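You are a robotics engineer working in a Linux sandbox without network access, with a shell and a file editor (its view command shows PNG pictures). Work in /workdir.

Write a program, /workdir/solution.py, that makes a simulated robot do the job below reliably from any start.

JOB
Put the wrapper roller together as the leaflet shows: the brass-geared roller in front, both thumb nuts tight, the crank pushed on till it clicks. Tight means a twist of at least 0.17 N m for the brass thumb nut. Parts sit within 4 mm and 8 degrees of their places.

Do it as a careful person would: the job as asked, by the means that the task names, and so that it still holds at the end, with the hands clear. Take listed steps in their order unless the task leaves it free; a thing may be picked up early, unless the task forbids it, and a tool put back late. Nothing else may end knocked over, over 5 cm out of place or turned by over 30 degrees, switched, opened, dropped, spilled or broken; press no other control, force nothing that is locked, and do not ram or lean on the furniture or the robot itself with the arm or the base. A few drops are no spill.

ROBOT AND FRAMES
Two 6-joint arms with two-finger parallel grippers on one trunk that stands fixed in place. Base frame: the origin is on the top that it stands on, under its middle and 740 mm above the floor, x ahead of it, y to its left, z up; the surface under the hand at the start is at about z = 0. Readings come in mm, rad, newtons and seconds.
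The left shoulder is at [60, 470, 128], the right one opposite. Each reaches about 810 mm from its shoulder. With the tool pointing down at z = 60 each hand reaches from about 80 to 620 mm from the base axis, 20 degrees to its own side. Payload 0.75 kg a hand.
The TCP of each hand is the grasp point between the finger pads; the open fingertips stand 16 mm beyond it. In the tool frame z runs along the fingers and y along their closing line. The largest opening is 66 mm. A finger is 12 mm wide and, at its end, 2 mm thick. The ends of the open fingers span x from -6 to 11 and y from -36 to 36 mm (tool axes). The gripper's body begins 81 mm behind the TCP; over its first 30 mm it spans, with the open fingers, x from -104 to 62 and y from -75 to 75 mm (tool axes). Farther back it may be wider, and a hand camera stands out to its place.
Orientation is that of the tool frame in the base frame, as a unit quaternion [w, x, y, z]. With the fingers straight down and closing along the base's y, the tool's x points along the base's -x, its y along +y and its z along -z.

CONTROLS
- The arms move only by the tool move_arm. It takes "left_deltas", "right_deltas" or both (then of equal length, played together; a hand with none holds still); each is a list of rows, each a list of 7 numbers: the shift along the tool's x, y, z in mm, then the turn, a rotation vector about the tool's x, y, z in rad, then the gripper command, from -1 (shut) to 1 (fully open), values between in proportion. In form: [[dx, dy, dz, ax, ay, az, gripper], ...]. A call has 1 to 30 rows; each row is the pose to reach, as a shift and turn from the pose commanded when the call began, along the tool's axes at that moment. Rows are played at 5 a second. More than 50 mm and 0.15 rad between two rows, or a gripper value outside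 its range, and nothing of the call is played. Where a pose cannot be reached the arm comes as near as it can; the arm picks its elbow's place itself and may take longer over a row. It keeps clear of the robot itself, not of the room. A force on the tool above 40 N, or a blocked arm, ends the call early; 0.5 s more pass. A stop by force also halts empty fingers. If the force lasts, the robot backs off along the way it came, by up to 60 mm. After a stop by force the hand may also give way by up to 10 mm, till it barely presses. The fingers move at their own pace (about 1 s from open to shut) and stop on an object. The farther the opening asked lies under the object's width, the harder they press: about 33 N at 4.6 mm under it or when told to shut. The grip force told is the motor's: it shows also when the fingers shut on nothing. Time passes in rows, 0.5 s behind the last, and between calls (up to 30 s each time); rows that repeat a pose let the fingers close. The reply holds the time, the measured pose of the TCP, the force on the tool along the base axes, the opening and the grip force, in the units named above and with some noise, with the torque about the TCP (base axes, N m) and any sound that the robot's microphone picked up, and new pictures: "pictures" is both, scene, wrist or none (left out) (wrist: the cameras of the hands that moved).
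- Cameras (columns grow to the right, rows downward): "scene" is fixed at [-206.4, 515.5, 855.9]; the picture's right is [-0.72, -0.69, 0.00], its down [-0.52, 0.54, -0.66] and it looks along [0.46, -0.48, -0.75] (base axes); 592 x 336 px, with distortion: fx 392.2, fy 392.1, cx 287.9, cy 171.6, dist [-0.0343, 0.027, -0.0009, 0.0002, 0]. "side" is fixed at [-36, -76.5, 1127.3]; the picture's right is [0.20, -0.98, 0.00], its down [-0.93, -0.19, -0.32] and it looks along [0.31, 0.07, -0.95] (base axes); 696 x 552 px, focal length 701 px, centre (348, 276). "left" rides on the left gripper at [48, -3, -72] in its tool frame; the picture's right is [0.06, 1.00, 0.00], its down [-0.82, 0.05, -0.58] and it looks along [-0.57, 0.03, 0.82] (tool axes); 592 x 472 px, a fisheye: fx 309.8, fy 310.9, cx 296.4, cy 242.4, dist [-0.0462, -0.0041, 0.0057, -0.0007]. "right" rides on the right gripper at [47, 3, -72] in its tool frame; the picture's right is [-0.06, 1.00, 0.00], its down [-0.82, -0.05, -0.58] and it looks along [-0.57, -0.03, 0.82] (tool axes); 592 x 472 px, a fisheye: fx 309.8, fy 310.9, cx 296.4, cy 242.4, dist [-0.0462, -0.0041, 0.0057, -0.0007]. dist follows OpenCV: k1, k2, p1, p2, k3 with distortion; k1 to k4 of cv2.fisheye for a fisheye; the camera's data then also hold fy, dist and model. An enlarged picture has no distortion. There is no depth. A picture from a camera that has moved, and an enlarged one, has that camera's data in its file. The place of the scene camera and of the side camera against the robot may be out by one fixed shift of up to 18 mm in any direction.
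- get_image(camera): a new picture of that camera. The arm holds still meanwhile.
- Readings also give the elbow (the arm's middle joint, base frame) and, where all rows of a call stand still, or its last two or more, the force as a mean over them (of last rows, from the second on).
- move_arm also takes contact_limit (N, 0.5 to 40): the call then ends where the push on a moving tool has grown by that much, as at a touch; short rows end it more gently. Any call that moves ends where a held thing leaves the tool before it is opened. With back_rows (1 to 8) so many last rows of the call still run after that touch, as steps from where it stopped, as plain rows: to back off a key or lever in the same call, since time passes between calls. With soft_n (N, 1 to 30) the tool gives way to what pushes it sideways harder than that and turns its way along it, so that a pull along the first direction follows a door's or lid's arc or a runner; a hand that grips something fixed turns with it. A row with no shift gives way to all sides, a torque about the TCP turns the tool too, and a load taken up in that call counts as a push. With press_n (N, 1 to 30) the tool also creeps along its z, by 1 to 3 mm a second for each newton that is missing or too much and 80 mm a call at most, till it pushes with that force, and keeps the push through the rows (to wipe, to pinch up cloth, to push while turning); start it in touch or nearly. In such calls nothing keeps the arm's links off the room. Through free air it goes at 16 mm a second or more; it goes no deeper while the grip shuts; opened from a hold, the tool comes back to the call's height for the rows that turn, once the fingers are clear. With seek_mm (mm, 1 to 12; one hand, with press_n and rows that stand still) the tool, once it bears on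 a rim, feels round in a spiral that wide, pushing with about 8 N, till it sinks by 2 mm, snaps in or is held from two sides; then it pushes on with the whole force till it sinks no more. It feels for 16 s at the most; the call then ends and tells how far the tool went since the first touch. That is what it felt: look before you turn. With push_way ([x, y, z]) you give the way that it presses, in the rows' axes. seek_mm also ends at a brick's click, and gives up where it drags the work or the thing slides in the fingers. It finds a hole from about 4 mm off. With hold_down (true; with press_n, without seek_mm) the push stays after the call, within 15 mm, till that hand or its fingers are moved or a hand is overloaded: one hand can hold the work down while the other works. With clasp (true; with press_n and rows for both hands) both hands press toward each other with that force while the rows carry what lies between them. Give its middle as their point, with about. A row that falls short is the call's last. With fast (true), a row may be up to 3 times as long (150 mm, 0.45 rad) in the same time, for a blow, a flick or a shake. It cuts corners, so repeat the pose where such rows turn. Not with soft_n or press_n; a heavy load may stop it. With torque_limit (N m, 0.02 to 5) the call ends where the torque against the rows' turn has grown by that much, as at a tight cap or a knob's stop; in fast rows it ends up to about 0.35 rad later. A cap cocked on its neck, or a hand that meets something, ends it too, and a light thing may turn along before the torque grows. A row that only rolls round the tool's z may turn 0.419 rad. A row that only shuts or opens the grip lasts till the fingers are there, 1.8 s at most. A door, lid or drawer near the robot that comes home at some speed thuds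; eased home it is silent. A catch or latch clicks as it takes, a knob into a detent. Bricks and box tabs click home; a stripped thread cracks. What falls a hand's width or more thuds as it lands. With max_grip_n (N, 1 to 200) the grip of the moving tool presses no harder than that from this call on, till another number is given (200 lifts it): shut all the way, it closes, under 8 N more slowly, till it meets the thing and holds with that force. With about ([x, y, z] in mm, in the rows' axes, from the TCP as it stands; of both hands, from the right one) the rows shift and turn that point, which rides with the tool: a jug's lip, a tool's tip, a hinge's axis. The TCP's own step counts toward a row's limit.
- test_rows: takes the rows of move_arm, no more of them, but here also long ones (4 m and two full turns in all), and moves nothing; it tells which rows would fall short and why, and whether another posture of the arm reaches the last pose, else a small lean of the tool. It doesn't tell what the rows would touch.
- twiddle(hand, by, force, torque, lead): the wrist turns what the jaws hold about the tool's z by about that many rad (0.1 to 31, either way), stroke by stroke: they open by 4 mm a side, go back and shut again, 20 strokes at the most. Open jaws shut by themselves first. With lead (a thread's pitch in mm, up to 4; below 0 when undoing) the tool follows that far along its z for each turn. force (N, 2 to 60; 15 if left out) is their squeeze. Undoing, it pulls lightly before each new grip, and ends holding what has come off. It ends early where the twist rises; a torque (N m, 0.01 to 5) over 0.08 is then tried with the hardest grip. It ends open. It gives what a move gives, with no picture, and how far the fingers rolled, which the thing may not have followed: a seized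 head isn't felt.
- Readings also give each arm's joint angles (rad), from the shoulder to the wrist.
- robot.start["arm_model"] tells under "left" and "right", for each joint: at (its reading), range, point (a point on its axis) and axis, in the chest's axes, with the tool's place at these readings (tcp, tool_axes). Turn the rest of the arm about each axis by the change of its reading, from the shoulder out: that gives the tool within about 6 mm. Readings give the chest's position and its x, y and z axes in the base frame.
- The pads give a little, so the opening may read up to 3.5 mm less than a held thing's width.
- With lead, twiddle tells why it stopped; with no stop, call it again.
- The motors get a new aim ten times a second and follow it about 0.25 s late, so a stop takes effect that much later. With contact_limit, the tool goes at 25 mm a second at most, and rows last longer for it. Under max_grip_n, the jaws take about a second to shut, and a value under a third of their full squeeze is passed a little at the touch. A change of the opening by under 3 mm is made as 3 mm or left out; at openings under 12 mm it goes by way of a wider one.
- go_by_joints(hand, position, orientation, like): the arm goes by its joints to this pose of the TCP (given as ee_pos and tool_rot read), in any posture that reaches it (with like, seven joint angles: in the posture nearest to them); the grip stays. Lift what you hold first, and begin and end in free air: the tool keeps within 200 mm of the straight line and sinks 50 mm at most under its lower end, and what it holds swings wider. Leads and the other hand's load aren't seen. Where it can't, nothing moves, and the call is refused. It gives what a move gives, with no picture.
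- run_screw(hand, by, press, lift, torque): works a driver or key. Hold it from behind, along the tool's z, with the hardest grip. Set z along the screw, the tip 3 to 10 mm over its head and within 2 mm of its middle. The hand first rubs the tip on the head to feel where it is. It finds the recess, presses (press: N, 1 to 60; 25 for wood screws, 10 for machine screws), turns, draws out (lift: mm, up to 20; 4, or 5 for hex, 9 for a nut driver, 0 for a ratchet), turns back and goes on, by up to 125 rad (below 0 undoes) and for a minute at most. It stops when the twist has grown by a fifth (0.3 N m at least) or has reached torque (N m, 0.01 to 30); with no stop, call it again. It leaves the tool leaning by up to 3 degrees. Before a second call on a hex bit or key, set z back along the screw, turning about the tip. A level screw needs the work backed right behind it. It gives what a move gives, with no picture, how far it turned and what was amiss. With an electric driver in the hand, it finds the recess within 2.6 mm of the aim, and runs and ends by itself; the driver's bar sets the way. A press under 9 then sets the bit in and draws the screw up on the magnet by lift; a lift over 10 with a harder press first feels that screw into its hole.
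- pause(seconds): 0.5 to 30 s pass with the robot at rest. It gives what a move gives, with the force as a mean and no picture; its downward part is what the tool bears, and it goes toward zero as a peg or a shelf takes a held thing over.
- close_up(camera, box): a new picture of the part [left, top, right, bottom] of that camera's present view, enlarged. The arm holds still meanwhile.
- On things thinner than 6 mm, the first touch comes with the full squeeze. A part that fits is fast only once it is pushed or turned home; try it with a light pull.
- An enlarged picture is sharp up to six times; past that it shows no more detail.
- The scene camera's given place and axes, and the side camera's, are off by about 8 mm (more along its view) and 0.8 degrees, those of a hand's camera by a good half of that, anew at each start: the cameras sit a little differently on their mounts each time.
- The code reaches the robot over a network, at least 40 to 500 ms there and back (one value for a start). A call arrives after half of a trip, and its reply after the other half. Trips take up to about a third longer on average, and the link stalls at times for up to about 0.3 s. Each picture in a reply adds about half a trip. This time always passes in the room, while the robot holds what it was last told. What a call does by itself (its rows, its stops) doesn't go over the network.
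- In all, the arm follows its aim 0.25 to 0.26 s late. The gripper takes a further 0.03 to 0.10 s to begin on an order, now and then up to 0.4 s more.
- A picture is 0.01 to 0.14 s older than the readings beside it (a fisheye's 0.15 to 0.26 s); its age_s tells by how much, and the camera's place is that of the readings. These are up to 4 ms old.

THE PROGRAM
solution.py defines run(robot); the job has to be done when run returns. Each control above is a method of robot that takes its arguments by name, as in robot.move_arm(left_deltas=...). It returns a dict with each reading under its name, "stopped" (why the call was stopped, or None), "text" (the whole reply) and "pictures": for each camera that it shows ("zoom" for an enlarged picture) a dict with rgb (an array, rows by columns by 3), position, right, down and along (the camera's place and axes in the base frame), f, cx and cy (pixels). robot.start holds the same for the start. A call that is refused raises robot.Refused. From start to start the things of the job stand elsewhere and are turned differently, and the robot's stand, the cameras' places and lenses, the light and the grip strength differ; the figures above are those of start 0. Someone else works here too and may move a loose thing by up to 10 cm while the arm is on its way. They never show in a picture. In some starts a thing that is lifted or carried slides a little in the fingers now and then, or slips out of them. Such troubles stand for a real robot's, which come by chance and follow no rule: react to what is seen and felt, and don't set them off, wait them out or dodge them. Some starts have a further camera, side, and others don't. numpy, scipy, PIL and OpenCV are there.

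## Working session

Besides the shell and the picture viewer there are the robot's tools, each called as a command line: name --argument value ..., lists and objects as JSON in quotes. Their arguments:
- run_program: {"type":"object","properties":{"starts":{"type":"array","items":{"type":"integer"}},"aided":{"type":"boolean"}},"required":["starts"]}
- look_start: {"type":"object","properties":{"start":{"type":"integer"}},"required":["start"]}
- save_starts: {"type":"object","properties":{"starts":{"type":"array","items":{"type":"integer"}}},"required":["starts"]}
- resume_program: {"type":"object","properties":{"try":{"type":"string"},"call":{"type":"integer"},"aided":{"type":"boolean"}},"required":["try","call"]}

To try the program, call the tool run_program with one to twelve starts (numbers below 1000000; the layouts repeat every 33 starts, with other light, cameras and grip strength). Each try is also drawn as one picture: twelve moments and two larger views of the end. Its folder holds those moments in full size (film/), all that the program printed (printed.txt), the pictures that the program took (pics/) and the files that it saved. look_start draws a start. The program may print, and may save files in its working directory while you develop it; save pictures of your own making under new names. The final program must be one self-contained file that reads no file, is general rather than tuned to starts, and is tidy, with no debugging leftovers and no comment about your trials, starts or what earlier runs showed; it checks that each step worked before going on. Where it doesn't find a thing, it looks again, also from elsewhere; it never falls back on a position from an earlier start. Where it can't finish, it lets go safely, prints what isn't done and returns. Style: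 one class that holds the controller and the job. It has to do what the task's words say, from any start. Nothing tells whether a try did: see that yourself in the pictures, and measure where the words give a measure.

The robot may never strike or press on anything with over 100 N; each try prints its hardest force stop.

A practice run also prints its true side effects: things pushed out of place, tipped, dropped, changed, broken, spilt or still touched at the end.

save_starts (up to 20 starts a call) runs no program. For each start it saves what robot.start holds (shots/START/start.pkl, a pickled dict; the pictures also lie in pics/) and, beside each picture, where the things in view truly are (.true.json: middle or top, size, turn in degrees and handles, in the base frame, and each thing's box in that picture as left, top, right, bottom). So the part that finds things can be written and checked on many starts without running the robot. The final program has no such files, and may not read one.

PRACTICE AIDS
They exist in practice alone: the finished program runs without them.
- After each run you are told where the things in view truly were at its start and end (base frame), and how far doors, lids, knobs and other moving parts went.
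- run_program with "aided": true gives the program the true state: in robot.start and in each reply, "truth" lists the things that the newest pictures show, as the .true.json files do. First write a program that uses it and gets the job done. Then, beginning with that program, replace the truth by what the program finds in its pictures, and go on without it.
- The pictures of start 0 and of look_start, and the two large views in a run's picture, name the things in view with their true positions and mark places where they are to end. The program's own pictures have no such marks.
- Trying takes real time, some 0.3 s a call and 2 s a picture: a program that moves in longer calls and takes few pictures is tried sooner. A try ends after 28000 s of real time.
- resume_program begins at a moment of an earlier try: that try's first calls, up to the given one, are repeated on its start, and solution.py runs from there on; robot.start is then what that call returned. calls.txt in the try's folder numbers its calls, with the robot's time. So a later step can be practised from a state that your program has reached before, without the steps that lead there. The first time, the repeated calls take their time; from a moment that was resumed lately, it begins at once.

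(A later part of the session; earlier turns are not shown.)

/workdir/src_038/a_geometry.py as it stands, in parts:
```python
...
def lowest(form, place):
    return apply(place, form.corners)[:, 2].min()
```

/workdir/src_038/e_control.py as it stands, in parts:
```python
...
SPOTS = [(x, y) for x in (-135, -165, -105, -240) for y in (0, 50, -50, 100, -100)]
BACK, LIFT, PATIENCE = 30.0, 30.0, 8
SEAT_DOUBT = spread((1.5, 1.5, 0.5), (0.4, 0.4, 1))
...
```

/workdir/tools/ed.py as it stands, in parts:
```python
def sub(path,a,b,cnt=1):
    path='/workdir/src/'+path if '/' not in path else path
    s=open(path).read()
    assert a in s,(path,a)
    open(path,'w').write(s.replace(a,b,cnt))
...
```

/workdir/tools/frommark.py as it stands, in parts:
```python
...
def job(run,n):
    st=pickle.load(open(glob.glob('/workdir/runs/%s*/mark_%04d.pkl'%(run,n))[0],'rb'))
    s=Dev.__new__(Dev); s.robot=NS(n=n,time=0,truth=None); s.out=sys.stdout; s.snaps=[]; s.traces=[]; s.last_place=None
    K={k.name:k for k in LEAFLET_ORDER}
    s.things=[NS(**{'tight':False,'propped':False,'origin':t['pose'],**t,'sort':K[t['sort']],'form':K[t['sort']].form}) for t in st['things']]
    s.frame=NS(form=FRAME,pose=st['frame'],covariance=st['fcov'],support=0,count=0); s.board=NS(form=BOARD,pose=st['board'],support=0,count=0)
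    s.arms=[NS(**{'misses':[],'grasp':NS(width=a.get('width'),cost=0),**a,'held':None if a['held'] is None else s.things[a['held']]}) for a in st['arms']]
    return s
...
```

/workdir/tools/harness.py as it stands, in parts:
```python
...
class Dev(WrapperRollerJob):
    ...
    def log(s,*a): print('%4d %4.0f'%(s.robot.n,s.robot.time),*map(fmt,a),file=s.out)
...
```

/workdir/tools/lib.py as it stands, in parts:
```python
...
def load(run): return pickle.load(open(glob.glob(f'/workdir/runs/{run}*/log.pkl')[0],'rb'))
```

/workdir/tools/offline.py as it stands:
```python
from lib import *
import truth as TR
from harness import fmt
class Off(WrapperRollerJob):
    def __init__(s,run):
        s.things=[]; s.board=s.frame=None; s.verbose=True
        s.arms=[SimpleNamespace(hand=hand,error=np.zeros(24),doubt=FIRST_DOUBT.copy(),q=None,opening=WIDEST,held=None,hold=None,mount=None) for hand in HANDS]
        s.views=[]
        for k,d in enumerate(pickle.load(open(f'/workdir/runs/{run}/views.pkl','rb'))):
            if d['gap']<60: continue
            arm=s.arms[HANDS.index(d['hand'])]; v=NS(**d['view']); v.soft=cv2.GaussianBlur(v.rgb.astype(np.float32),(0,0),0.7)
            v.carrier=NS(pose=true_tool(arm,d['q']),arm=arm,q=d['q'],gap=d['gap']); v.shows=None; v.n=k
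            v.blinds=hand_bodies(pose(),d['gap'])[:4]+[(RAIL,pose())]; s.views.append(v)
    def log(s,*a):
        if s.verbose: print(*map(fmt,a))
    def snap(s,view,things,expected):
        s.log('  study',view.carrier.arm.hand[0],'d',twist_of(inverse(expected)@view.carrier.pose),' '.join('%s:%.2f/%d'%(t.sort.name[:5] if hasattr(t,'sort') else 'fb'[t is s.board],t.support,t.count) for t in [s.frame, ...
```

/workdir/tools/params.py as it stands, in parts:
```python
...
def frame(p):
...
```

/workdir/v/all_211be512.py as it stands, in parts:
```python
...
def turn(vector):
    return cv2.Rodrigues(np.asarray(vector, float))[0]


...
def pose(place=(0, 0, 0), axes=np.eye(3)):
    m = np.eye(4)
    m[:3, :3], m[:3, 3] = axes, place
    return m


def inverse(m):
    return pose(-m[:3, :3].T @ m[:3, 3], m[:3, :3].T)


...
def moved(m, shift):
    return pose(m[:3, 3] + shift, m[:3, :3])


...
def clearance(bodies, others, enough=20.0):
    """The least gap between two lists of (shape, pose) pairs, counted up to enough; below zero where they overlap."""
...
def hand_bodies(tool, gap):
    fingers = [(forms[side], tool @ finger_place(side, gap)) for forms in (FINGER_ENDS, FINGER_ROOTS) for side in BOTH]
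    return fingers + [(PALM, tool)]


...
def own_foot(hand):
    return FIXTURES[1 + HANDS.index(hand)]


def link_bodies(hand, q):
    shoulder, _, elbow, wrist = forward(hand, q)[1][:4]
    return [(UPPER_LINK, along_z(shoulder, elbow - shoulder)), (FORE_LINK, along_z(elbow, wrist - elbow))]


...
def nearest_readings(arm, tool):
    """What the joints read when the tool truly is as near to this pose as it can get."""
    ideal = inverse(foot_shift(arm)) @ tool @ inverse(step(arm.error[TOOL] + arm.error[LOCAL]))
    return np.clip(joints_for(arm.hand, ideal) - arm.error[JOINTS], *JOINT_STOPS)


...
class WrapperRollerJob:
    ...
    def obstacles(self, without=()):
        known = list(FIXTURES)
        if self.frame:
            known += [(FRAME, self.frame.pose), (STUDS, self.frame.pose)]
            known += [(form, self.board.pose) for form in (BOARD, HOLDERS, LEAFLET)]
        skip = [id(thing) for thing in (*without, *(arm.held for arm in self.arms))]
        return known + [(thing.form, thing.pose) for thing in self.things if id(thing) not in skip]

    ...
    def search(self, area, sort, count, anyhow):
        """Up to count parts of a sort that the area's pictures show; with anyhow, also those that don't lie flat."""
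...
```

```bash
cd /workdir && grep -E "TROUBLE|PLAN|left at|short|ODD" runs/040_start118/log.txt | cut -c1-250 | head -60
```

```text
  29   45 PLAN pan [206.4 345.5 3.1 0.2 -6.9 -0.7] left 0.36 open 26 to [411.8 2.2 20.7 -0.0 -0.0 -179.8] 3 16
  79  141   short 0.52 T[0, 0, 34] yaw -90 tilt 1 frame [415.0, 14.0] -90
  89  152   left at pan free 0.93 [-1.8 0.2 21.7 -0.9 0.2 179.9] seat 0.93 174 [-1.8 0.2 21.5 -0.6 0.1 179.9] T[-1, 0, 31] yaw -90 tilt 0 frame [415.0, 14.0] -90
  89  152 PLAN bar [467.6 -287.9 23.3 0.0 -2.3 0.2] right 0.75 open 32 to [449.7 1.1 105.0 0.0 0.0 0.2] 0 22
 121  209   short 0.93 T[100, -290, 23] yaw -90 tilt 0 T[38, -1, 105] yaw -90 tilt 0 frame [415.0, 14.0] -90
 128  217   left at bar free 0.92 [38.3 -1.5 104.8 -0.1 -1.2 -0.1] seat 0.91 215 [38.1 -1.4 104.9 -0.1 -0.5 -0.0] T[100, -290, 23] yaw -90 tilt 0 T[38, -1, 105] yaw -90 tilt 0 frame [415.0, 14.0] -90
 128  217 PLAN bar [512.5 -288.1 23.4 -0.0 -1.8 0.2] right 0.88 open 32 to [373.0 1.0 105.0 -0.0 -0.0 -179.8] 0 22
 165  281   short 1.75 T[-38, 0, 105] yaw 90 tilt 0 T[38, -1, 105] yaw -90 tilt 0 frame [415.0, 14.0] -90
 172  289   left at bar free 0.82 [-41.6 -7.7 104.7 21.3 -0.0 178.6] seat 0.94 153 [-37.9 -0.5 105.2 0.3 -0.0 -179.9] T[-38, -1, 105] yaw 90 tilt 0 T[38, -1, 105] yaw -90 tilt 0 frame [415.0, 14.0] -90
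 172  289 PLAN idler [414.0 288.2 25.7 0.0 -5.2 -0.4] left 1.83 open 54 to [426.3 2.2 98.0 0.0 -30.0 0.1] 21 44
 204  348   short -0.06 T[15, 6, 119] yaw 0 tilt 90 frame [415.0, 14.0] -90
 211  355   left at idler free 0.85 [16.4 -2.2 97.6 0.1 -43.1 -0.2] seat 0.76 128 [15.4 -1.6 98.0 0.2 -30.0 0.3] T[15, 5, 98] yaw -180 tilt 90 frame [415.0, 14.0] -90
 211  355 PLAN drive roller [484.9 288.1 25.8 0.6 -6.0 0.4] left 3.27 open 54 to [395.5 1.9 98.0 -0.0 15.0 0.2] 27 44
 234  407   short 0.73 T[-16, -5, 126] yaw -179 tilt 90 frame [415.0, 14.0] -90
 240  414   left at drive roller free 0.89 [-15.8 -1.0 99.0 0.4 14.4 -0.1] seat 0.88 150 [-15.8 -0.8 98.7 0.2 15.0 -0.1] T[-16, -5, 98] yaw 0 tilt 90 frame [415.0, 14.0] -90
 240  414 PLAN block [200.1 52.4 12.2 83.5 -12.7 -4.4] left 4.06 open 34 to [411.0 92.1 104.4 0.0 0.0 0.2] 12 15
 269  487   short -0.58 T[-206, 162, 10] yaw -21 tilt 90 T[0, 90, 130] yaw -91 tilt 0 frame [415.0, 14.0] -90
 275  494   left at block free 0.91 [0.3 94.2 103.2 5.3 -0.2 1.0] seat 0.80 127 [0.2 91.1 103.9 -0.0 -0.0 0.0] T[-206, 162, 10] yaw -21 tilt 90 T[0, 91, 119] yaw -90 tilt 0 frame [415.0, 14.0] -90
 275  494 PLAN block [217.5 158.9 9.5 57.5 -83.8 -85.0] left 9.56 open 34 to [411.0 -87.7 104.4 0.0 0.0 0.1] 12 18
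 319  578 TROUBLE the block could not be brought in line
 343  632   short 0.45 T[-146, 52, 18] yaw 14 tilt 89 T[0, 90, 125] yaw -91 tilt 3 frame [412.0, 15.0] -89
 349  638 PLAN block [245.7 51.8 17.8 69.6 70.0 69.0] right 4.56 open 34 to [411.4 -86.8 104.4 -0.0 -0.0 -179.0] 12 15
 378  704   short -0.78 T[0, -90, 130] yaw 90 tilt 0 T[0, 90, 125] yaw -91 tilt 3 frame [412.0, 15.0] -89
 384  711   left at block free 0.93 [-0.2 -91.1 103.8 -0.1 0.2 -179.2] seat 0.92 155 [-0.1 -91.1 103.8 -0.0 0.1 -179.5] T[0, -91, 119] yaw 92 tilt 0 T[0, 90, 125] yaw -91 tilt 3 frame [412.0, 15.0] -89
 384  711 PLAN nut [271.7 -153.7 7.9 0.5 -0.2 -1.7] right 0.77 open 47 to [410.5 -86.8 139.1 0.0 0.0 91.0] 0 37
 416  776   short 0.85 T[-156, -52, 17] yaw -1 tilt 0 T[0, -90, 148] yaw 1 tilt 0 frame [412.0, 15.0] -89
 423  786   left at nut free 0.92 [-0.4 -90.5 138.6 -0.3 -0.2 89.4] seat 0.91 61 [-0.5 -90.5 138.8 -0.0 -0.0 90.0] T[-156, -52, 17] yaw -1 tilt 0 T[0, -90, 148] yaw 1 tilt 0 frame [412.0, 15.0] -89
 484  932   left at nut free 0.89 [0.2 -90.1 133.4 0.7 -0.0 -0.0] seat 0.87 35 [0.1 -90.3 133.2 0.1 -0.0 -0.0] T[-156, -52, 17] yaw -1 tilt 0 T[0, -90, 142] yaw -20 tilt 0 frame [412.0, 15.0] -89
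 484  932 PLAN nut [254.4 -52.4 7.6 0.4 -0.3 -0.8] left 0.21 open 47 to [406.6 93.0 139.1 0.0 0.0 61.3] 0 37
 510  981   short 1.37 T[0, 90, 148] yaw 62 tilt 0 T[0, -90, 142] yaw -20 tilt 0 frame [412.0, 15.0] -89
 517  989   left at nut free 0.89 [0.3 89.1 138.7 -2.4 1.1 59.3] seat 0.88 57 [0.3 89.8 138.9 -0.2 0.1 60.0] T[0, 90, 148] yaw 62 tilt 0 T[0, -90, 142] yaw -20 tilt 0 frame [412.0, 15.0] -89
 581 1143   left at nut free 0.85 [0.2 90.2 133.5 0.5 -0.7 0.1] seat 0.85 36 [0.0 90.2 133.2 0.0 -0.0 0.0] T[0, 90, 142] yaw 57 tilt 0 T[0, -90, 142] yaw -20 tilt 0 frame [412.0, 15.0] -89
 581 1143 PLAN guard [372.2 -193.7 7.8 -0.1 -0.2 0.3] right 5.06 open 48 to [276.0 2.1 8.0 0.0 0.0 -89.8] 0 38
 603 1190   short 0.59 T[-132, 2, 58] yaw 180 tilt 0 frame [412.0, 15.0] -89
 609 1196 PLAN guard [277.0 1.9 7.4 0.2 -0.2 -89.8] left 5.06 open 48 to [407.9 118.9 20.0 -3.5 -0.0 1.1] 12 29
 637 1256 TROUBLE the left hand was pushed aside
 674 1303   short 3.06 T[2, 119, 86] yaw -88 tilt 4 frame [412.0, 15.0] -89
 681 1311   left at guard free 0.91 [2.3 115.4 34.4 -5.0 0.1 1.8] seat 0.27 111 [3.7 117.4 20.0 -0.5 0.3 -0.2] T[2, 119, 85] yaw -87 tilt 5 frame [412.0, 15.0] -89
 685 1316   left at guard free 0.91 [2.2 115.6 34.0 -4.8 0.1 2.0] seat 0.27 91 [3.5 117.0 19.9 -0.4 0.2 -0.1] T[2, 119, 85] yaw -87 tilt 5 frame [412.0, 15.0] -89
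 685 1316 TROUBLE the guard is not in its seat
 685 1316 PLAN guard [408.8 118.6 34.0 -4.8 0.1 3.2] left 7.18 open 34 to [406.6 118.4 20.0 -3.5 -0.0 1.1] 12 29
 710 1361 TROUBLE the guard could not be brought in line
 740 1399   short 8.75 T[2, 118, 85] yaw -89 tilt 5 frame [411.0, 15.0] -89
 740 1399 TROUBLE the guard did not go in
 774 1442   short 5.57 T[2, 120, 85] yaw -89 tilt 4 frame [411.0, 14.0] -89
 774 1442 TROUBLE the guard did not go in
 811 1491   short 8.26 T[4, 120, 87] yaw -89 tilt 5 frame [410.0, 14.0] -89
 811 1491 TROUBLE the guard did not go in
 833 1534   short -0.18 T[-129, 52, 58] yaw 0 tilt 0 frame [410.0, 14.0] -89
 839 1540 PLAN guard [276.4 52.8 7.2 0.4 -0.2 89.9] left 5.06 open 48 to [405.7 118.7 20.0 -3.5 -0.0 1.2] 12 29
 898 1645   short 8.05 T[2, 120, 85] yaw -88 tilt 3 frame [410.0, 14.0] -89
 898 1645 TROUBLE the guard did not go in
 935 1692   short 7.91 T[2, 120, 86] yaw -88 tilt 4 frame [409.0, 14.0] -89
 935 1692 TROUBLE the guard did not go in
 961 1750   short 0.63 T[-132, 2, 58] yaw -180 tilt 0 frame [409.0, 14.0] -89
 967 1756 PLAN guard [276.1 1.8 7.7 0.1 0.0 -90.2] left 5.06 open 48 to [406.4 118.1 20.0 -3.5 -0.0 1.4] 12 29
1016 1846   short 5.55 T[2, 119, 86] yaw -88 tilt 5 frame [409.0, 14.0] -89
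1016 1846 TROUBLE the guard did not go in
1037 1890   short 0.83 T[-131, 4, 58] yaw -180 tilt 0 frame [409.0, 14.0] -89
```

```bash
cd /workdir && W=230 tools/lg 040_start118 275 345 | grep -v "step\|roll" | head -50; python3 tools/show.py 040_start118 $(ls runs/040_start118 | grep look | sed 's/look0*//;s/.png//' | awk '$1>=286 && $1<=330' | head -6 | tr '\n' ' ')
```

```text
 275  494   study l274 [-0.3 -0.3 0.0 -0.1 -0.1 -0.0] r275 [-0.0 -0.0 0.0 0.0 0.0 -0.0] f:0.77/170 b:0.87/43
 275  494   left at block free 0.91 [0.3 94.2 103.2 5.3 -0.2 1.0] seat 0.80 127 [0.2 91.1 103.9 -0.0 -0.0 0.0] T[-206, 162, 10] yaw -21 tilt 90 T[0, 91, 119] yaw -90 tilt 0 frame [415.0, 14.0] -90
 275  494   study l274 [-0.4 -0.3 0.1 -0.0 -0.1 -0.0] r275 [-0.1 -0.0 0.1 0.0 0.1 -0.0] f:0.90/156 b:0.87/43 block:0.82/123
 275  494 PLAN block [217.5 158.9 9.5 57.5 -83.8 -85.0] left 9.56 open 34 to [411.0 -87.7 104.4 0.0 0.0 0.1] 12 18
 280  510   study l280 [0.4 0.0 0.5 -0.4 -0.1 0.1] f:0.87/20 b:0.92/94
 280  510   study l280 [0.4 0.1 0.4 -0.4 -0.1 0.1] f:0.87/20 b:0.92/94 block:0.95/94
 280  510   seen [-0.7 -0.1 0.2 1.2 -0.2 -0.4]
 284  516   at grasp [0.6 -0.4 -1.0 0.2 0.1 -0.2]
 285  517   shut [0.8 -0.5 -0.5 0.2 0.1 -0.2] 9.00
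 286  519 DELIVER block left 7.06 to [411.1 -87.5 104.4 0.0 0.0 0.0] 12 18
 288  530   lookout 94 1.59
 292  537   study l291 [-0.2 0.1 -0.1 -0.1 -0.0 0.0] r292 [-0.4 -0.1 -1.3 0.0 -0.1 0.1] f:0.87/123 b:0.92/85
 292  537   study l291 [0.1 0.4 -0.4 -0.1 0.0 -0.0] r292 [-0.4 -0.3 -1.1 -0.0 -0.1 0.1] f:0.88/123 b:0.92/85 block:0.77/133
 292  537   hold [-0.3 -0.1 -0.2 -0.4 0.2 0.0] 9.00 at [-0.7 -87.1 191.2 -3.8 -0.3 -0.2] T[-1, -87, 191] yaw -90 tilt 4 T[0, 91, 119] yaw -90 tilt 0 frame [415.0, 14.0] -90
 299  550   align 40.75 13.34
 302  552   study l301 [-0.0 -0.1 -0.1 0.0 0.0 0.1] r302 [-0.0 -0.2 -0.3 -0.0 -0.0 0.1] f:0.91/144 b:0.91/82
 302  552   study l301 [0.1 0.1 -0.2 0.0 0.0 0.0] r302 [-0.0 -0.1 -0.2 -0.0 0.0 0.1] f:0.91/144 b:0.91/82 block:0.90/136
 302  552   hold [-1.2 -0.0 0.2 -1.8 0.9 -3.3] 9.60 at [9.5 -83.5 157.9 -1.7 4.2 1.9] T[9, -83, 158] yaw -88 tilt 5 T[0, 91, 119] yaw -90 tilt 0 frame [415.0, 14.0] -90
 309  564   align 13.82 8.36
 312  566   study l311 [0.3 0.0 -0.3 -0.0 0.0 0.1] r312 [0.2 -0.0 -0.2 -0.0 0.0 0.0] f:0.91/140 b:0.92/81
 312  566   study l311 [0.3 0.1 -0.4 -0.0 0.0 0.1] r312 [0.2 -0.0 -0.1 0.0 0.0 0.0] f:0.91/140 b:0.92/81 block:0.90/130
 312  566   hold [0.0 -0.0 0.3 0.6 -0.8 2.6] 9.30 at [6.9 -84.6 142.5 0.3 -2.7 -0.2] T[7, -85, 142] yaw -90 tilt 3 T[1, 91, 119] yaw -90 tilt 0 frame [414.0, 14.0] -90
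 319  578   align 10.16 10.37
 319  578 TROUBLE the block could not be brought in line
 322  584 DELIVER block left 5.07 to [245.9 52.0 18.0 69.2 69.4 69.4] 0 24
 326  608   lookout 48 1.68
 331  616   study l330 [-0.2 0.2 0.8 0.2 -0.2 0.0] r331 [0.0 0.0 0.5 -0.0 0.1 0.1] f:0.91/141 b:0.91/169
 331  616   study l330 [-0.2 0.2 1.0 0.2 -0.2 0.0] r331 [-0.1 0.2 0.4 -0.0 0.2 0.1] f:0.91/143 b:0.88/169 block:0.86/112
 331  616   hold [-0.4 0.0 -0.2 0.8 -0.4 0.6] 9.00 at [-159.2 46.7 37.9 70.5 69.5 66.5] T[-157, 47, 38] yaw -155 tilt 92 T[0, 90, 125] yaw -91 tilt 3 frame [412.0, 15.0] -89
 334  622   align 10.70 1.67
 337  624   study l336 [-0.0 -0.2 0.2 0.1 0.0 -0.0] r337 [-0.2 0.0 0.1 -0.0 0.0 0.0] f:0.86/131 b:0.85/169
 337  624   study l336 [-0.0 -0.2 0.3 0.1 0.0 -0.0] r337 [-0.2 0.0 0.1 -0.0 0.0 0.0] f:0.87/131 b:0.85/169 block:0.87/120
 337  624   hold [0.1 0.2 0.2 0.9 -0.2 -0.0] 9.00 at [-150.3 52.7 35.0 70.5 69.5 67.9] T[-148, 53, 35] yaw 177 tilt 91 T[0, 90, 125] yaw -91 tilt 3 frame [412.0, 15.0] -89
 338  626   align 3.69 1.07
 343  632   short 0.45 T[-146, 52, 18] yaw 14 tilt 89 T[0, 90, 125] yaw -91 tilt 3 frame [412.0, 15.0] -89
```

```bash
cd /workdir && cat src/f_plan.py
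```

```text
    # ------------------------------------------------------------ choosing a hand, a hold and a way

    def access(self, arm, hold, place, route, obstacles, play):
        """The cost of having a part in this hold at place, coming or going by route, and the opening to use there.

        play lists by how much the fingers might open, the best first."""
        tool = place @ hold.tool
        stops = [tool @ pose(-Z * BACK * share) for share in (0, 0.4, 1)] + [moved(tool, shift) for shift in route]
        postures = [readings_for(arm, stop) for stop in stops]
        if any(q is None for q in postures):
            return np.inf, None
        if clearance(link_bodies(arm.hand, postures[0]), [body for body in obstacles if body is not own_foot(arm.hand)]) < 10:
            return np.inf, None
        cost = max(strain(q) for q in postures) + 2.5 * sum(apart(tool, miss) < 14 for miss in arm.misses)
        cost += (36 - clearance([(PALM, forward(arm.hand, postures[0])[0])], [own_foot(arm.hand)], 36)) / 3
        best = np.inf, None
        for rank, extra in enumerate(play):
            opening, room = min(hold.width + extra, WIDEST), 5.0
            for k, stop in enumerate(stops):
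                bodies = hand_bodies(stop, opening if k < 3 else hold.width)
                room = min(clearance(bodies, obstacles, room), *(lowest(*body) for body in bodies))
                if room < -2:
                    break
            else:
                cramped = (5 - room) ** 2 / 12 + 5 * max(0, 0.4 - room)
                best = min(best, (cost + 0.4 * rank + cramped, opening), key=lambda one: one[0])
                if room > 3:
                    break
        return best

    def seat_targets(self, sort):
        """The free seats of a sort, in every way round that the part can sit there."""
        taken = [thing.seat[:3, 3] for thing in self.things if thing.seat is not None]
        route = sort.route @ self.frame.pose[:3, :3].T
        return [SimpleNamespace(seat=seat @ flip, place=self.frame.pose @ seat @ flip @ sort.poise, route=route,
                                drop=sort.drop, cost=rank / 2 + sort.swing * np.linalg.norm(turn_of(flip[:3, :3])),
                                leads_on=lambda: True)
                for rank, seat in enumerate(sort.seats) for flip in sort.turns
                if all(np.linalg.norm(seat[:3, 3] - other) > 12 for other in taken)]

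    def delivery(self, arm, hold, targets, obstacles, limit=np.inf):
        """The cheapest way to leave a part held so at one of the targets; None if none is cheaper than limit."""
        best = None
        for target in (target for target in targets if target.seat is None or hold.cost < INTERIM):
            way = -unit(target.route[-1])
            for drop in range(0, target.drop + 1, 3):
                if target.cost + drop / 12 >= limit:
                    break
                cost, opening = self.access(arm, hold, moved(target.place, -way * drop), target.route + way * drop,
                                            obstacles, (14, 8, 5))
                if cost + target.cost + drop / 12 < limit and target.leads_on():
                    limit = cost + target.cost + drop / 12
                    best = SimpleNamespace(target=target, drop=drop, opening=opening, cost=limit)
        return best

    def spot_targets(self, thing, obstacles, go_on=True):
        """Free places for a part before the frame or beside where it lay; with go_on, those from which a hand could take
        it on to a seat."""
        def can_take(place, options):
            return not go_on or any(self.access(arm, hold, place, [LIFT * Z], obstacles, (24, 16))[0] < 3
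                                    for _, arm, hold in options)

        sort, seats, targets = thing.sort, self.seat_targets(thing.sort) * go_on, []
        onward = [(arm, hold, self.delivery(arm, hold, seats, obstacles)) for arm in self.arms for hold in sort.holds]
        onward = [(arm, hold, hold.cost + leave.cost) for arm, hold, leave in onward if leave]
        others = [body for body in obstacles if body[0] is not BOARD]
        places = [self.board.pose @ pose((x, y, 0), turn(Z * yaw * DEG)) @ rest
                  for (x, y), rest, yaw in itertools.product(SPOTS, sort.rests, range(0, 360, 30))]
        places += [resting(sort, moved(thing.origin, 35 * way), self.board)[0][0] for way in (X, -X, Y, -Y)]
        for place in places:
            under = ground(self.board, apply(place, sort.form.corners))
            place = moved(place, Z * (under.max() - lowest(sort.form, place)))
            room = clearance([(sort.bulk, place)], others, 30)
            if under.min() < under.max() or room < 10:
                continue
            options = []
            for arm, hold, cost in onward:
                tool = place @ hold.tool
                q = readings_for(arm, tool @ pose(-Z * BACK)) if tool[2, 2] < -0.5 else None
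                options += [] if q is None else [(cost + strain(q), arm, hold)]
            options.sort(key=lambda option: option[0])
            if options or not go_on:
                leads_on = functools.cache(functools.partial(can_take, place, options[:3]))
                targets.append(SimpleNamespace(seat=None, place=place, route=np.array([20 * Z]), drop=0, leads_on=leads_on,
                                               cost=sum(option[0] for option in options[:1]) + (30 - room) / 10))
        return sorted(targets, key=lambda target: target.cost)

    def choose(self, thing, targets, obstacles):
        """The best hand and hold for taking a part to one of the targets; None if there is none."""
        best, limit = None, np.inf
        for hold, arm in itertools.product(sorted(thing.sort.holds, key=lambda one: one.cost), self.arms):
            if hold.cost >= limit:
                break
            cost, opening = self.access(arm, hold, thing.pose, [LIFT * Z], obstacles, (24, 16, 10))
            leave = self.delivery(arm, hold, targets, obstacles, limit - hold.cost - cost) if opening else None
            if leave:
                limit = hold.cost + cost + leave.cost
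                best = SimpleNamespace(arm=arm, hold=hold, opening=opening, leave=leave, cost=limit)
        return best

    def plan(self, thing, choose, may_mount=True):
        """What choose makes of a part's seats, or, if that is too awkward, of the places from which it can go on,
        or else of any free place."""
        obstacles = self.obstacles([thing])
        direct = choose(self.seat_targets(thing.sort), obstacles) if may_mount else None
        if direct and direct.cost < 10:
            return direct
        options = [option for option in (direct, choose(self.spot_targets(thing, obstacles), obstacles)) if option]
        if not options:
            return choose(self.spot_targets(thing, obstacles, False), obstacles)
        return min(options, key=lambda option: option.cost - 2 * (option is direct))
```

View /workdir/v/m.png

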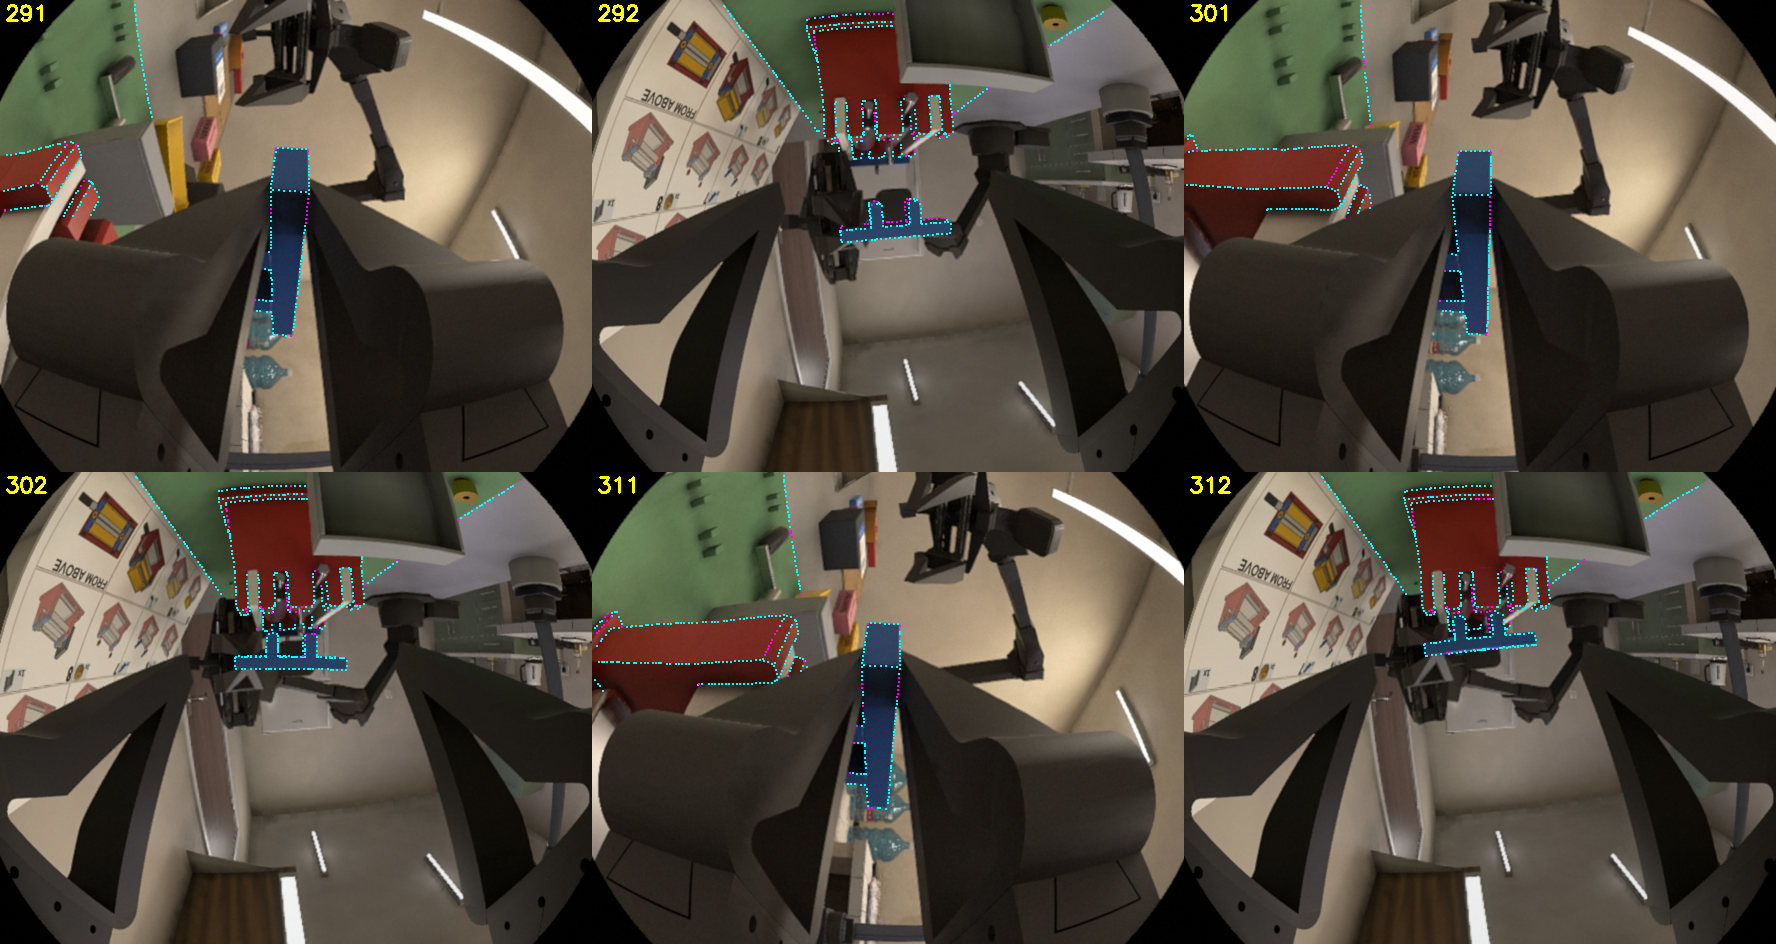

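```bash
cd /workdir && cat tools/frommark.py | head -40; cat tools/plantest.py | head -30
```

```text
"""job(run, n): a Dev job in the state of a mark, without a robot"""
import sys; sys.path.insert(0,'/workdir/tools')
from harness import *
def job(run,n):
    st=pickle.load(open(glob.glob('/workdir/runs/%s*/mark_%04d.pkl'%(run,n))[0],'rb'))
    s=Dev.__new__(Dev); s.robot=NS(n=n,time=0,truth=None); s.out=sys.stdout; s.snaps=[]; s.traces=[]; s.last_place=None
    K={k.name:k for k in LEAFLET_ORDER}
    s.things=[NS(**{'tight':False,'propped':False,'origin':t['pose'],**t,'sort':K[t['sort']],'form':K[t['sort']].form}) for t in st['things']]
    s.frame=NS(form=FRAME,pose=st['frame'],covariance=st['fcov'],support=0,count=0); s.board=NS(form=BOARD,pose=st['board'],support=0,count=0)
    s.arms=[NS(**{'misses':[],'grasp':NS(width=a.get('width'),cost=0),**a,'held':None if a['held'] is None else s.things[a['held']]}) for a in st['arms']]
    return s
from show import snapview
def survey_of(run):
    """job after bearings, and the survey views"""
    d=glob.glob('/workdir/runs/%s*'%run)[0]; n=int(sorted(glob.glob(d+'/mark_*.pkl'))[0][-8:-4]); s=job(run,n)
    S={x['n']:x for x in pickle.load(open(d+'/dev.pkl','rb'))['snaps'] if x['n']<=n}
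    return s,[snapview(d,x)[0] for x in S.values()]
import sys; sys.path.insert(0,'/workdir/tools')
from offline import *
def world(s):
    j=Off.__new__(Off); j.things=[]; j.verbose=False
    j.arms=[NS(hand=hand,error=np.zeros(24),q=None,opening=WIDEST,held=None,hold=None,misses=[]) for hand in HANDS]
    T=TR.things(s); fr=[t for t in T if 'frame' in t['name']][0]
    o=np.array(fr['centre'])-(0,14,77); j.frame=NS(form=FRAME,pose=pose(o)); j.board=NS(form=BOARD,pose=pose(o))
    K={'pan':PAN,'bar':BAR,'drive':DRIVE,'idler':IDLER,'block':BLOCK,'nut':NUT,'guard':GUARD,'hopper':HOPPER,'crank':CRANK}
    for t in T:
        k=[v for n,v in K.items() if n in t['name'].split()]
        if not k: continue
        k=k[0]; R=turn(Z*(t['yaw']+90)*DEG)
        if k in(DRIVE,IDLER): R=np.eye(3)
        elif k is CRANK: R=turn(-Y*90*DEG)
        elif t['tilt']>60: R=R@turn((Y if k is BAR else X)*90*DEG)
        P=pose(np.array(t['centre'])-R@k.form.centre,R)
        j.things.append(NS(sort=k,form=k.form,pose=P,seat=None,tilt=t['tilt']))
    return j
if __name__=='__main__':
  for s in map(int,sys.argv[1:]):
    j=world(s); out=[]; t0=time.time()
    for sort in LEAFLET_ORDER:
        for th in [t for t in j.things if t.sort is sort]:
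            txt=sort.name[:4]+':'
            for leg in range(3):
                th.origin=th.pose; p=j.plan(th,functools.partial(j.choose,th))
                if not p: txt+='FAIL'; break
                tl=p.leave.target.place@p.hold.tool
                txt+='%s%.1f/%d%s '%(p.arm.hand[0],p.cost,np.degrees(np.arccos(-tl[2,2])),'d%d'%p.leave.drop if p.leave.drop else '')
                th.pose=p.leave.target.place; th.seat=p.leave.target.seat
```

```bash
cd /workdir && cat > /tmp/c.py <<'E'
import sys; sys.path.insert(0,'/workdir/tools')
from frommark import *
import re
for d in sorted(glob.glob('runs/036_*')+glob.glob('runs/038_*')+glob.glob('runs/040_*')):
    out=[]
    L=open(d+'/log.txt').read()
    for f in sorted(glob.glob(d+'/mark_*.pkl')):
        n=int(f[-8:-4]); st=pickle.load(open(f,'rb'))
        if not any(a['held'] is not None for a in st['arms']): continue
        s=job(d[5:]+'/',n) if False else None
        glob_=glob.glob; glob.glob=lambda p:[f]
        s=job('x',n); glob.glob=glob_
        arm=[a for a in s.arms if a.held][0]
        m=re.search(r'\n *%d +\d+ DELIVER [a-z ]+ ([\d.]+) to \[([^\]]*)\] (\d+) (\d+)'%n,L)
        if not m or float(m.group(1))<1.5 : continue
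        tw=np.array(m.group(2).split(),float); place=pose(tw[:3],turn(tw[3:]*DEG))
        if tw[2]<19 or abs(tw[0]-s.frame.pose[0,3])>60: continue
        tool=moved(place,Z*int(m.group(3)))@inverse(arm.hold); ob=s.obstacles()
        q=nearest_readings(arm,tool)
        c=clearance([(PALM,tool)],ob,60); cl=clearance(link_bodies(arm.hand,q),[b for b in ob if b is not own_foot(arm.hand)],60)
        out.append('%s %s%.1f l%d p%d/%d'%(arm.held.sort.name[:4],arm.hand[0],float(m.group(1)),np.degrees(np.arccos(-tool[2,2])),c,cl))
    print(d[5:],' | '.join(dict.fromkeys(out))[:260])
E
python3 /tmp/c.py
```

```text
036_start1 idle l2.0 l30 p41/60 | driv l2.5 l33 p26/60 | guar l5.9 l3 p58/60 | cran r2.2 l50 p22/43
036_start10 pan l3.4 l10 p0/60 | idle l2.2 l31 p40/60 | driv l2.7 l42 p21/60
036_start11 idle l2.0 l30 p40/60 | driv l2.4 l33 p27/60 | guar l7.5 l3 p60/60 | cran r2.5 l50 p22/44
036_start12 idle l2.0 l30 p42/60 | driv l2.6 l33 p14/60 | guar l3.5 l3 p52/60 | cran r1.9 l50 p21/44 | cran r1.7 l49 p21/45
036_start13 pan l2.8 l10 p0/60 | idle l2.2 l31 p40/60 | driv l2.9 l42 p7/60
036_start14 
036_start15 idle l2.0 l31 p28/60 | driv l2.5 l33 p27/60 | guar l3.1 l3 p39/60 | cran r2.2 l48 p19/38
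036_start3 idle l1.9 l30 p40/60 | driv l2.5 l33 p27/60 | guar l5.8 l3 p38/60 | cran r2.4 l50 p21/44 | cran r2.2 l49 p21/44 | cran r2.1 l49 p21/46 | cran r2.5 l50 p17/41 | cran r2.6 l50 p19/41 | cran r2.2 l48 p25/51
036_start4 
036_start5 idle l1.8 l30 p41/60 | driv l2.5 l33 p27/60 | guar l5.7 l3 p60/60 | cran r2.3 l35 p23/60 | cran r2.2 l35 p24/60
036_start6 
036_start9 
038_start11 idle l1.9 l30 p40/60 | driv l2.3 l33 p26/60 | guar l3.2 l3 p53/60 | cran r2.1 l50 p21/44
038_start4 idle l2.0 l30 p38/60 | driv l2.4 l33 p15/60 | guar l7.2 l3 p36/60 | cran r2.1 l50 p22/47
038_start5 idle l1.9 l30 p40/60 | driv l2.4 l33 p26/60 | guar l3.5 l3 p60/60 | cran r2.1 l50 p21/43
038_start9 idle l2.0 l30 p42/60 | driv l2.7 l33 p26/60 | bloc l4.4 l90 p13/60 | bloc r4.0 l90 p0/47 | guar l4.2 l3 p60/60 | cran r2.2 l50 p21/50
040_start118 idle l1.9 l30 p39/60 | driv l2.5 l33 p27/60 | bloc l3.1 l90 p45/60 | bloc l7.1 l90 p-11/11 | bloc r3.7 l90 p2/57 | guar l9.8 l3 p54/60 | guar l6.7 l4 p59/60 | guar l5.6 l3 p43/60 | guar l6.2 l3 p41/60 | guar l6.8 l4 p38/60 | guar l5.5 l6 p31/60 | guar l7.8 l3 
```

```bash
cd /workdir && grep -n "^def clearance" -B32 -A26 src/a_geometry.py; cat > /tmp/c.py <<'E'
import sys; sys.path.insert(0,'/workdir/tools')
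from frommark import *
s=job('040_start118',286); arm=s.arms[0]
place=pose((411.1,-87.5,104.4)); tool=moved(place,Z*12)@inverse(arm.hold); ob=s.obstacles()
print(np.round(inverse(s.frame.pose)@tool,2))
for lim in (5,60):
  print(lim,[round(clearance([(PALM,tool)],[b],lim),1) for b in ob])
print([t.sort.name for t in s.things])
E
python3 /tmp/c.py
```

```text
136-    bare = np.where(hidden_one[:, None], two, one)
137-    beyond = points - 0.3 * np.where(hidden_one[:, None], into_two, into_one)
138-    joint = hidden_one | hidden_two
139-    crease = depth_in(form, beyond + 0.1 * bare) > 0
140-    keep = ~joint | (crease & ~(hidden_one & hidden_two))
141-    form.smooth = ((cosine[:, 0] > 0.93) & (cosine[:, 0] < 0.99999))[keep]
142-    form.worth = np.where(form.smooth & (length[edge] > 100)[keep], 0.25, 1)
143-    form.one = np.where(joint[:, None], bare, one)[keep]
144-    form.two = np.where(joint[:, None], bare, two)[keep]
145-    form.points, form.along, form.length = points[keep], unit(span)[edge][keep], (length / count)[edge][keep]
146-    form.rank = np.arange(keep.sum()) * 0.618034 % 1
147-    form.probes = np.vstack([solid_corners, form.points[form.rank * 4 < form.length]])
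148-    form.centre, form.radius = (form.low + form.high) / 2, np.linalg.norm(form.high - form.low) / 2
149-    form.link = (tail[edge][keep], head[edge][keep], share[keep])  # DEV
150-    return form
151-
152-
153-def first_hit(form, origin, rays):
154-    """Distance along each unit ray to where it enters the shape; infinite for a miss."""
155-    with np.errstate(divide='ignore', invalid='ignore'):
156-        a, b = (form.low - origin) / rays, (form.high - origin) / rays
157-        near = np.minimum(a, b).max(axis=1) < np.maximum(a, b).min(axis=1)
158-        slope = (rays[near] @ form.planes[:, :3].T).astype(np.float32)
159-        reach = (-(form.planes[:, :3] @ origin + form.planes[:, 3] + 0.04)).astype(np.float32) / slope
160-    enter = np.maximum.reduceat(np.where(slope < 0, reach, -np.inf), form.starts, axis=1)
161-    leave = np.minimum.reduceat(np.where(slope >= 0, reach, np.inf), form.starts, axis=1)
162-    distance = np.full(len(rays), np.inf)
163-    distance[near] = np.where((enter < leave) & (enter > 0), enter, np.inf).min(axis=1, initial=np.inf)
164-    return distance
165-
166-
167-
168:def clearance(bodies, others, enough=20.0):
169-    """The least gap between two lists of (shape, pose) pairs, counted up to enough; below zero where they overlap."""
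170-    least = enough
171-    if not others:
172-        return least
173-    places = np.array([there for _, there in others])
174-    lows, highs = np.array([other.low for other, _ in others]), np.array([other.high for other, _ in others])
175-    for form, place in bodies:
176-        centres = np.einsum('ni,nij->nj', apply(place, form.centre) - places[:, :3, 3], places[:, :3, :3])
177-        gaps = np.linalg.norm(centres - np.clip(centres, lows, highs), axis=1) - form.radius
178-        for k in np.flatnonzero(gaps < least):
179-            other, seen = others[k][0], inverse(places[k]) @ place
180-            for source, solid, shift in ((form, other, seen), (other, form, inverse(seen))):
181-                points = apply(shift, source.probes)
182-                points = points[np.all((points > solid.low - least) & (points < solid.high + least), axis=1)]
183-                if len(points):
184-                    least = min(least, -depth_in(solid, points).max())
185-            if least < 0:
186-                return least
187-    return least
188-
189-
190-def lowest(form, place):
191-    return apply(place, form.corners)[:, 2].min()
[[  0.97   0.    -0.26  35.65]
 [ -0.26   0.    -0.97 -75.11]
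 [  0.     1.     0.   140.5 ]
 [  0.     0.     0.     1.  ]]
5 [5, 5, 5, np.float64(-11.3), np.float64(1.3), 5, 5, 5, 5, np.float64(-9.6), np.float64(2.5), np.float64(-0.5), 5, 5, 5, 5, 5, np.float64(-11.4), np.float64(-3.7)]
60 [60, 60, 60, np.float64(-11.3), np.float64(1.3), np.float64(57.5), 60, np.float64(25.9), 60, np.float64(-9.6), np.float64(2.5), np.float64(-0.5), 60, 60, 60, np.float64(24.1), 60, np.float64(-11.4), np.float64(-3.7)]
['hopper', 'block', 'block', 'drive roller', 'idler', 'nut', 'nut', 'crank', 'pan', 'guard', 'bar', 'bar']
```

```bash
cd /workdir && sed -n 30,40p tools/plantest.py; (python3 tools/plantest.py $(seq 0 32) > /tmp/plan_old.txt 2>&1 &) ; sleep 3; cat > /tmp/e.py <<'E'
import sys; sys.path.insert(0,'tools')
from ed import *
sub('src/a_geometry.py','''            if least < 0:
                return least
''','''            if least < -8:
                return least
''')
sub('src/f_plan.py','''                bodies = hand_bodies(stop, opening if k < 3 else hold.width)
                room = min(clearance(bodies, obstacles, room), *(lowest(*body) for body in bodies))
''','''                *fingers, palm = hand_bodies(stop, opening if k < 3 else hold.width)
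                room = min(clearance(fingers, obstacles, room), *(lowest(*body) for body in fingers),
                           clearance([palm], obstacles, room + PALM_MARGIN) - PALM_MARGIN, lowest(*palm) - PALM_MARGIN)
''')
sub('src/e_control.py','BACK, LIFT, PATIENCE = 30.0, 30.0, 8','BACK, LIFT, PALM_MARGIN, PATIENCE = 30.0, 30.0, 4.0, 8')
E
python3 /tmp/e.py; nproc; time python3 tools/plantest.py $(seq 0 32) > /tmp/plan_new.txt 2>&1; sleep 20; python3 - <<'E'
import re
a=open('/tmp/plan_old.txt').read().split('\n'); b=open('/tmp/plan_new.txt').read().split('\n')
print(a[0])
for x,y in zip(a,b):
    px,py=[re.findall(r'[a-z]+:[^:]*?(?= *[a-z]+:|$)',t) for t in (x,y)]
    d=[(u.strip(),v.strip()) for u,v in zip(px,py) if u!=v and 'cran' not in u]
    print(x[:3],'; '.join(u+' -> '+v for u,v in d)[:200], [v for v in py if 'FAIL' in v])
E
```

```text
                th.pose=p.leave.target.place; th.seat=p.leave.target.seat
                if th.seat is not None: break
            if th.seat is None: th.seat=j.seat_targets(sort)[0].seat; th.pose=j.frame.pose@th.seat
            out.append(txt.strip())
    print(s,j.frame.pose[:2,3].astype(int),' | '.join(out),'%.0fs'%(time.time()-t0),flush=True)
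2
0 [415   0] pan:l0.3/0d3 | bar:r0.8/30 | bar:r8.0/0 r2.9/90 | idle:l1.8/30d21 | driv:l3.3/33d27 | bloc:l0.0/0 | bloc:r0.5/0 | nut:r0.8/0 | nut:l3.0/40 | guar:r3.2/0 l3.2/3d12 | hopp:r0.0/40 | cran:r2.6/50 35s
0 [ pan:l0.3/0d3 | -> pan:l0.7/0d6 |; bloc:l0.0/0 | -> bloc:l0.3/0 | []
1 [ pan:l0.3/0d3 | -> pan:l0.7/0d6 |; nut:r0.9/0 | -> nut:r1.2/4 | []
2 [ pan:l0.3/0d3 | -> pan:l0.7/0d6 | []
3 [ pan:l0.3/0d3 | -> pan:l0.7/0d6 | []
4 [ pan:l0.3/0d3 | -> pan:l0.7/0d6 | []
5 [ pan:l0.3/0d3 | -> pan:l0.7/0d6 | []
6 [ pan:l0.3/0d3 | -> pan:l0.7/0d6 |; bloc:r1.5/30 | -> bloc:r2.6/15 | []
7 [ pan:l0.3/0d3 | -> pan:l0.7/0d6 | []
8 [  []
9 [ pan:l0.3/0d3 | -> pan:l0.7/0d6 |; bloc:r10.0/90d12 | -> bloc:l6.2/0 r5.2/90d12 | []
10   []
11  pan:l0.3/0d3 | -> pan:l0.7/0d6 | []
12  pan:l0.3/0d3 | -> pan:l0.7/0d6 | []
13   []
14  pan:l0.3/0d3 | -> pan:l0.7/0d6 | []
15   []
16   []
17  pan:l0.3/0d3 | -> pan:l0.7/0d6 | []
18  pan:l0.3/0d3 | -> pan:l0.7/0d6 | []
19  pan:l0.4/0d3 | -> pan:l0.8/0d6 |; bloc:r5.0/90d12 | -> bloc:r5.2/90d12 | []
20  pan:l0.3/0d3 | -> pan:l0.7/0d6 | []
21  pan:l0.3/0d3 | -> pan:l0.7/0d6 | []
22  pan:l0.3/0d3 | -> pan:l0.7/0d6 | []
23  pan:l0.3/0d3 | -> pan:l0.7/0d6 | []
24  pan:l0.3/0d3 | -> pan:l0.7/0d6 | []
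25  bar:r3.1/90 | -> bar:r3.4/90 |; bloc:r0.7/0 | -> bloc:r7.5/0 | []
26  pan:l0.3/0d3 | -> pan:l0.7/0d6 | []
27  pan:l0.3/0d3 | -> pan:l0.7/0d6 |; nut:r0.8/0 | -> nut:r1.2/4 | []
28  pan:l0.3/0d3 | -> pan:l0.7/0d6 | []
29  pan:l0.3/0d3 | -> pan:l0.7/0d6 | []
30  pan:l0.3/0d3 | -> pan:l0.7/0d6 | []
31  pan:l0.3/0d3 | -> pan:l0.7/0d6 | []
32  pan:l0.3/0d3 | -> pan:l0.7/0d6 | []
  []
real	7m29.384s
user	7m25.294s
sys	0m0.217s
```

```bash
cd /workdir && cat > /tmp/e.py <<'E'
import sys; sys.path.insert(0,'tools')
from ed import *
sub('src/f_plan.py','''                *fingers, palm = hand_bodies(stop, opening if k < 3 else hold.width)
                room = min(clearance(fingers, obstacles, room), *(lowest(*body) for body in fingers),
                           clearance([palm], obstacles, room + PALM_MARGIN) - PALM_MARGIN, lowest(*palm) - PALM_MARGIN)
''','''                bodies = hand_bodies(stop, opening if k < 3 else hold.width)
                room = min(clearance(bodies, obstacles, room), *(lowest(*body) for body in bodies))
''')
sub('src/f_plan.py','''        best = np.inf, None
        for rank''','''        cost += 2 * (4 - clearance([(PALM, tool)], obstacles, 4))
        best = np.inf, None
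        for rank''')
sub('src/e_control.py','BACK, LIFT, PALM_MARGIN, PATIENCE = 30.0, 30.0, 4.0, 8','BACK, LIFT, PATIENCE = 30.0, 30.0, 8')
E
python3 /tmp/e.py; (python3 tools/plantest.py 0 9 10 13 > /tmp/a.txt &  python3 tools/plantest.py 19 25 26 8 6 > /tmp/b.txt; wait); cat /tmp/a.txt /tmp/b.txt
```

```text
0 [415   0] pan:l0.3/0d3 | bar:r0.8/30 | bar:r8.0/0 r2.9/90 | idle:l1.8/30d21 | driv:l3.3/33d27 | bloc:l0.0/0 | bloc:r0.5/0 | nut:r0.8/0 | nut:l3.0/40 | guar:r3.2/0 l3.2/3d12 | hopp:r0.0/40 | cran:r2.6/50 45s
9 [415   0] pan:l0.3/0d3 | bar:r1.1/30 | bar:r0.9/15 | idle:l1.8/30d21 | driv:l3.3/33d27 | bloc:l5.6/90d12 | bloc:l6.2/0 r5.2/90d12 | nut:r0.8/0 | nut:l3.0/40 | guar:r3.2/0 l3.2/3d12 | hopp:r0.0/40 | cran:r2.6/50 22s
10 [415 -50] pan:l2.0/20d3 | bar:r0.5/15 | bar:r0.5/0 | idle:l2.3/31d24 | driv:l3.6/42d27 | bloc:l0.4/15 | bloc:r0.5/0 | nut:r0.6/0 | nut:r3.0/40 | guar:r3.2/0 l3.2/3d12 | hopp:r0.0/40 | cran:r2.4/48 13s
13 [415 -50] pan:l2.0/20d3 | bar:r0.5/15 | bar:r0.5/0 | idle:l2.3/31d24 | driv:l3.6/42d27 | bloc:l0.4/15 | bloc:r0.5/0 | nut:r0.6/0 | nut:r3.0/40 | guar:r3.2/0 l3.2/3d12 | hopp:r0.0/40 | cran:r2.4/48 13s
19 [415   0] pan:l0.4/0d3 | bar:r0.8/30 | bar:r0.9/15 | idle:l1.8/30d21 | driv:l3.3/33d27 | bloc:l4.2/90d12 | bloc:r5.2/90d12 | nut:l0.4/0 | nut:r0.8/0 | guar:r3.2/0 l3.2/3d12 | hopp:r0.0/40 | cran:r2.6/50 13s
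25 [415 -50] pan:l2.0/20d3 | bar:r3.1/90 | bar:r0.5/15 | idle:l2.3/31d24 | driv:l3.6/42d27 | bloc:r1.7/0 | bloc:l0.4/15 | nut:r0.6/0 | nut:r3.0/40 | guar:r3.2/0 l3.2/3d12 | hopp:r0.0/40 | cran:r2.4/48 14s
26 [415   0] pan:l0.3/0d3 | bar:r0.8/30 | bar:r0.9/15 | idle:l1.8/30d21 | driv:l3.3/33d27 | bloc:l4.1/90d12 | bloc:r0.5/0 | nut:r0.8/0 | nut:l3.0/40 | guar:r3.2/0 l3.2/3d12 | hopp:r0.0/40 | cran:r2.6/50 13s
8 [365 -50] pan:l1.1/10d3 | bar:r0.3/0 | bar:r0.5/0 | idle:l2.1/31d21 | driv:l3.3/33d27 | bloc:r0.5/0 | bloc:r1.2/30 | nut:r0.6/0 | nut:l3.0/40 | guar:r3.2/0 l3.2/3d12 | hopp:r0.0/40 | cran:r2.2/48 13s
6 [415   0] pan:l0.3/0d3 | bar:r0.8/30 | bar:r1.2/15 | idle:l1.8/30d21 | driv:l3.3/33d27 | bloc:l0.0/0 | bloc:r1.5/30 | nut:r0.8/0 | nut:l3.0/40 | guar:r3.2/0 l3.2/3d12 | hopp:r0.0/40 | cran:r2.6/50 14s
```

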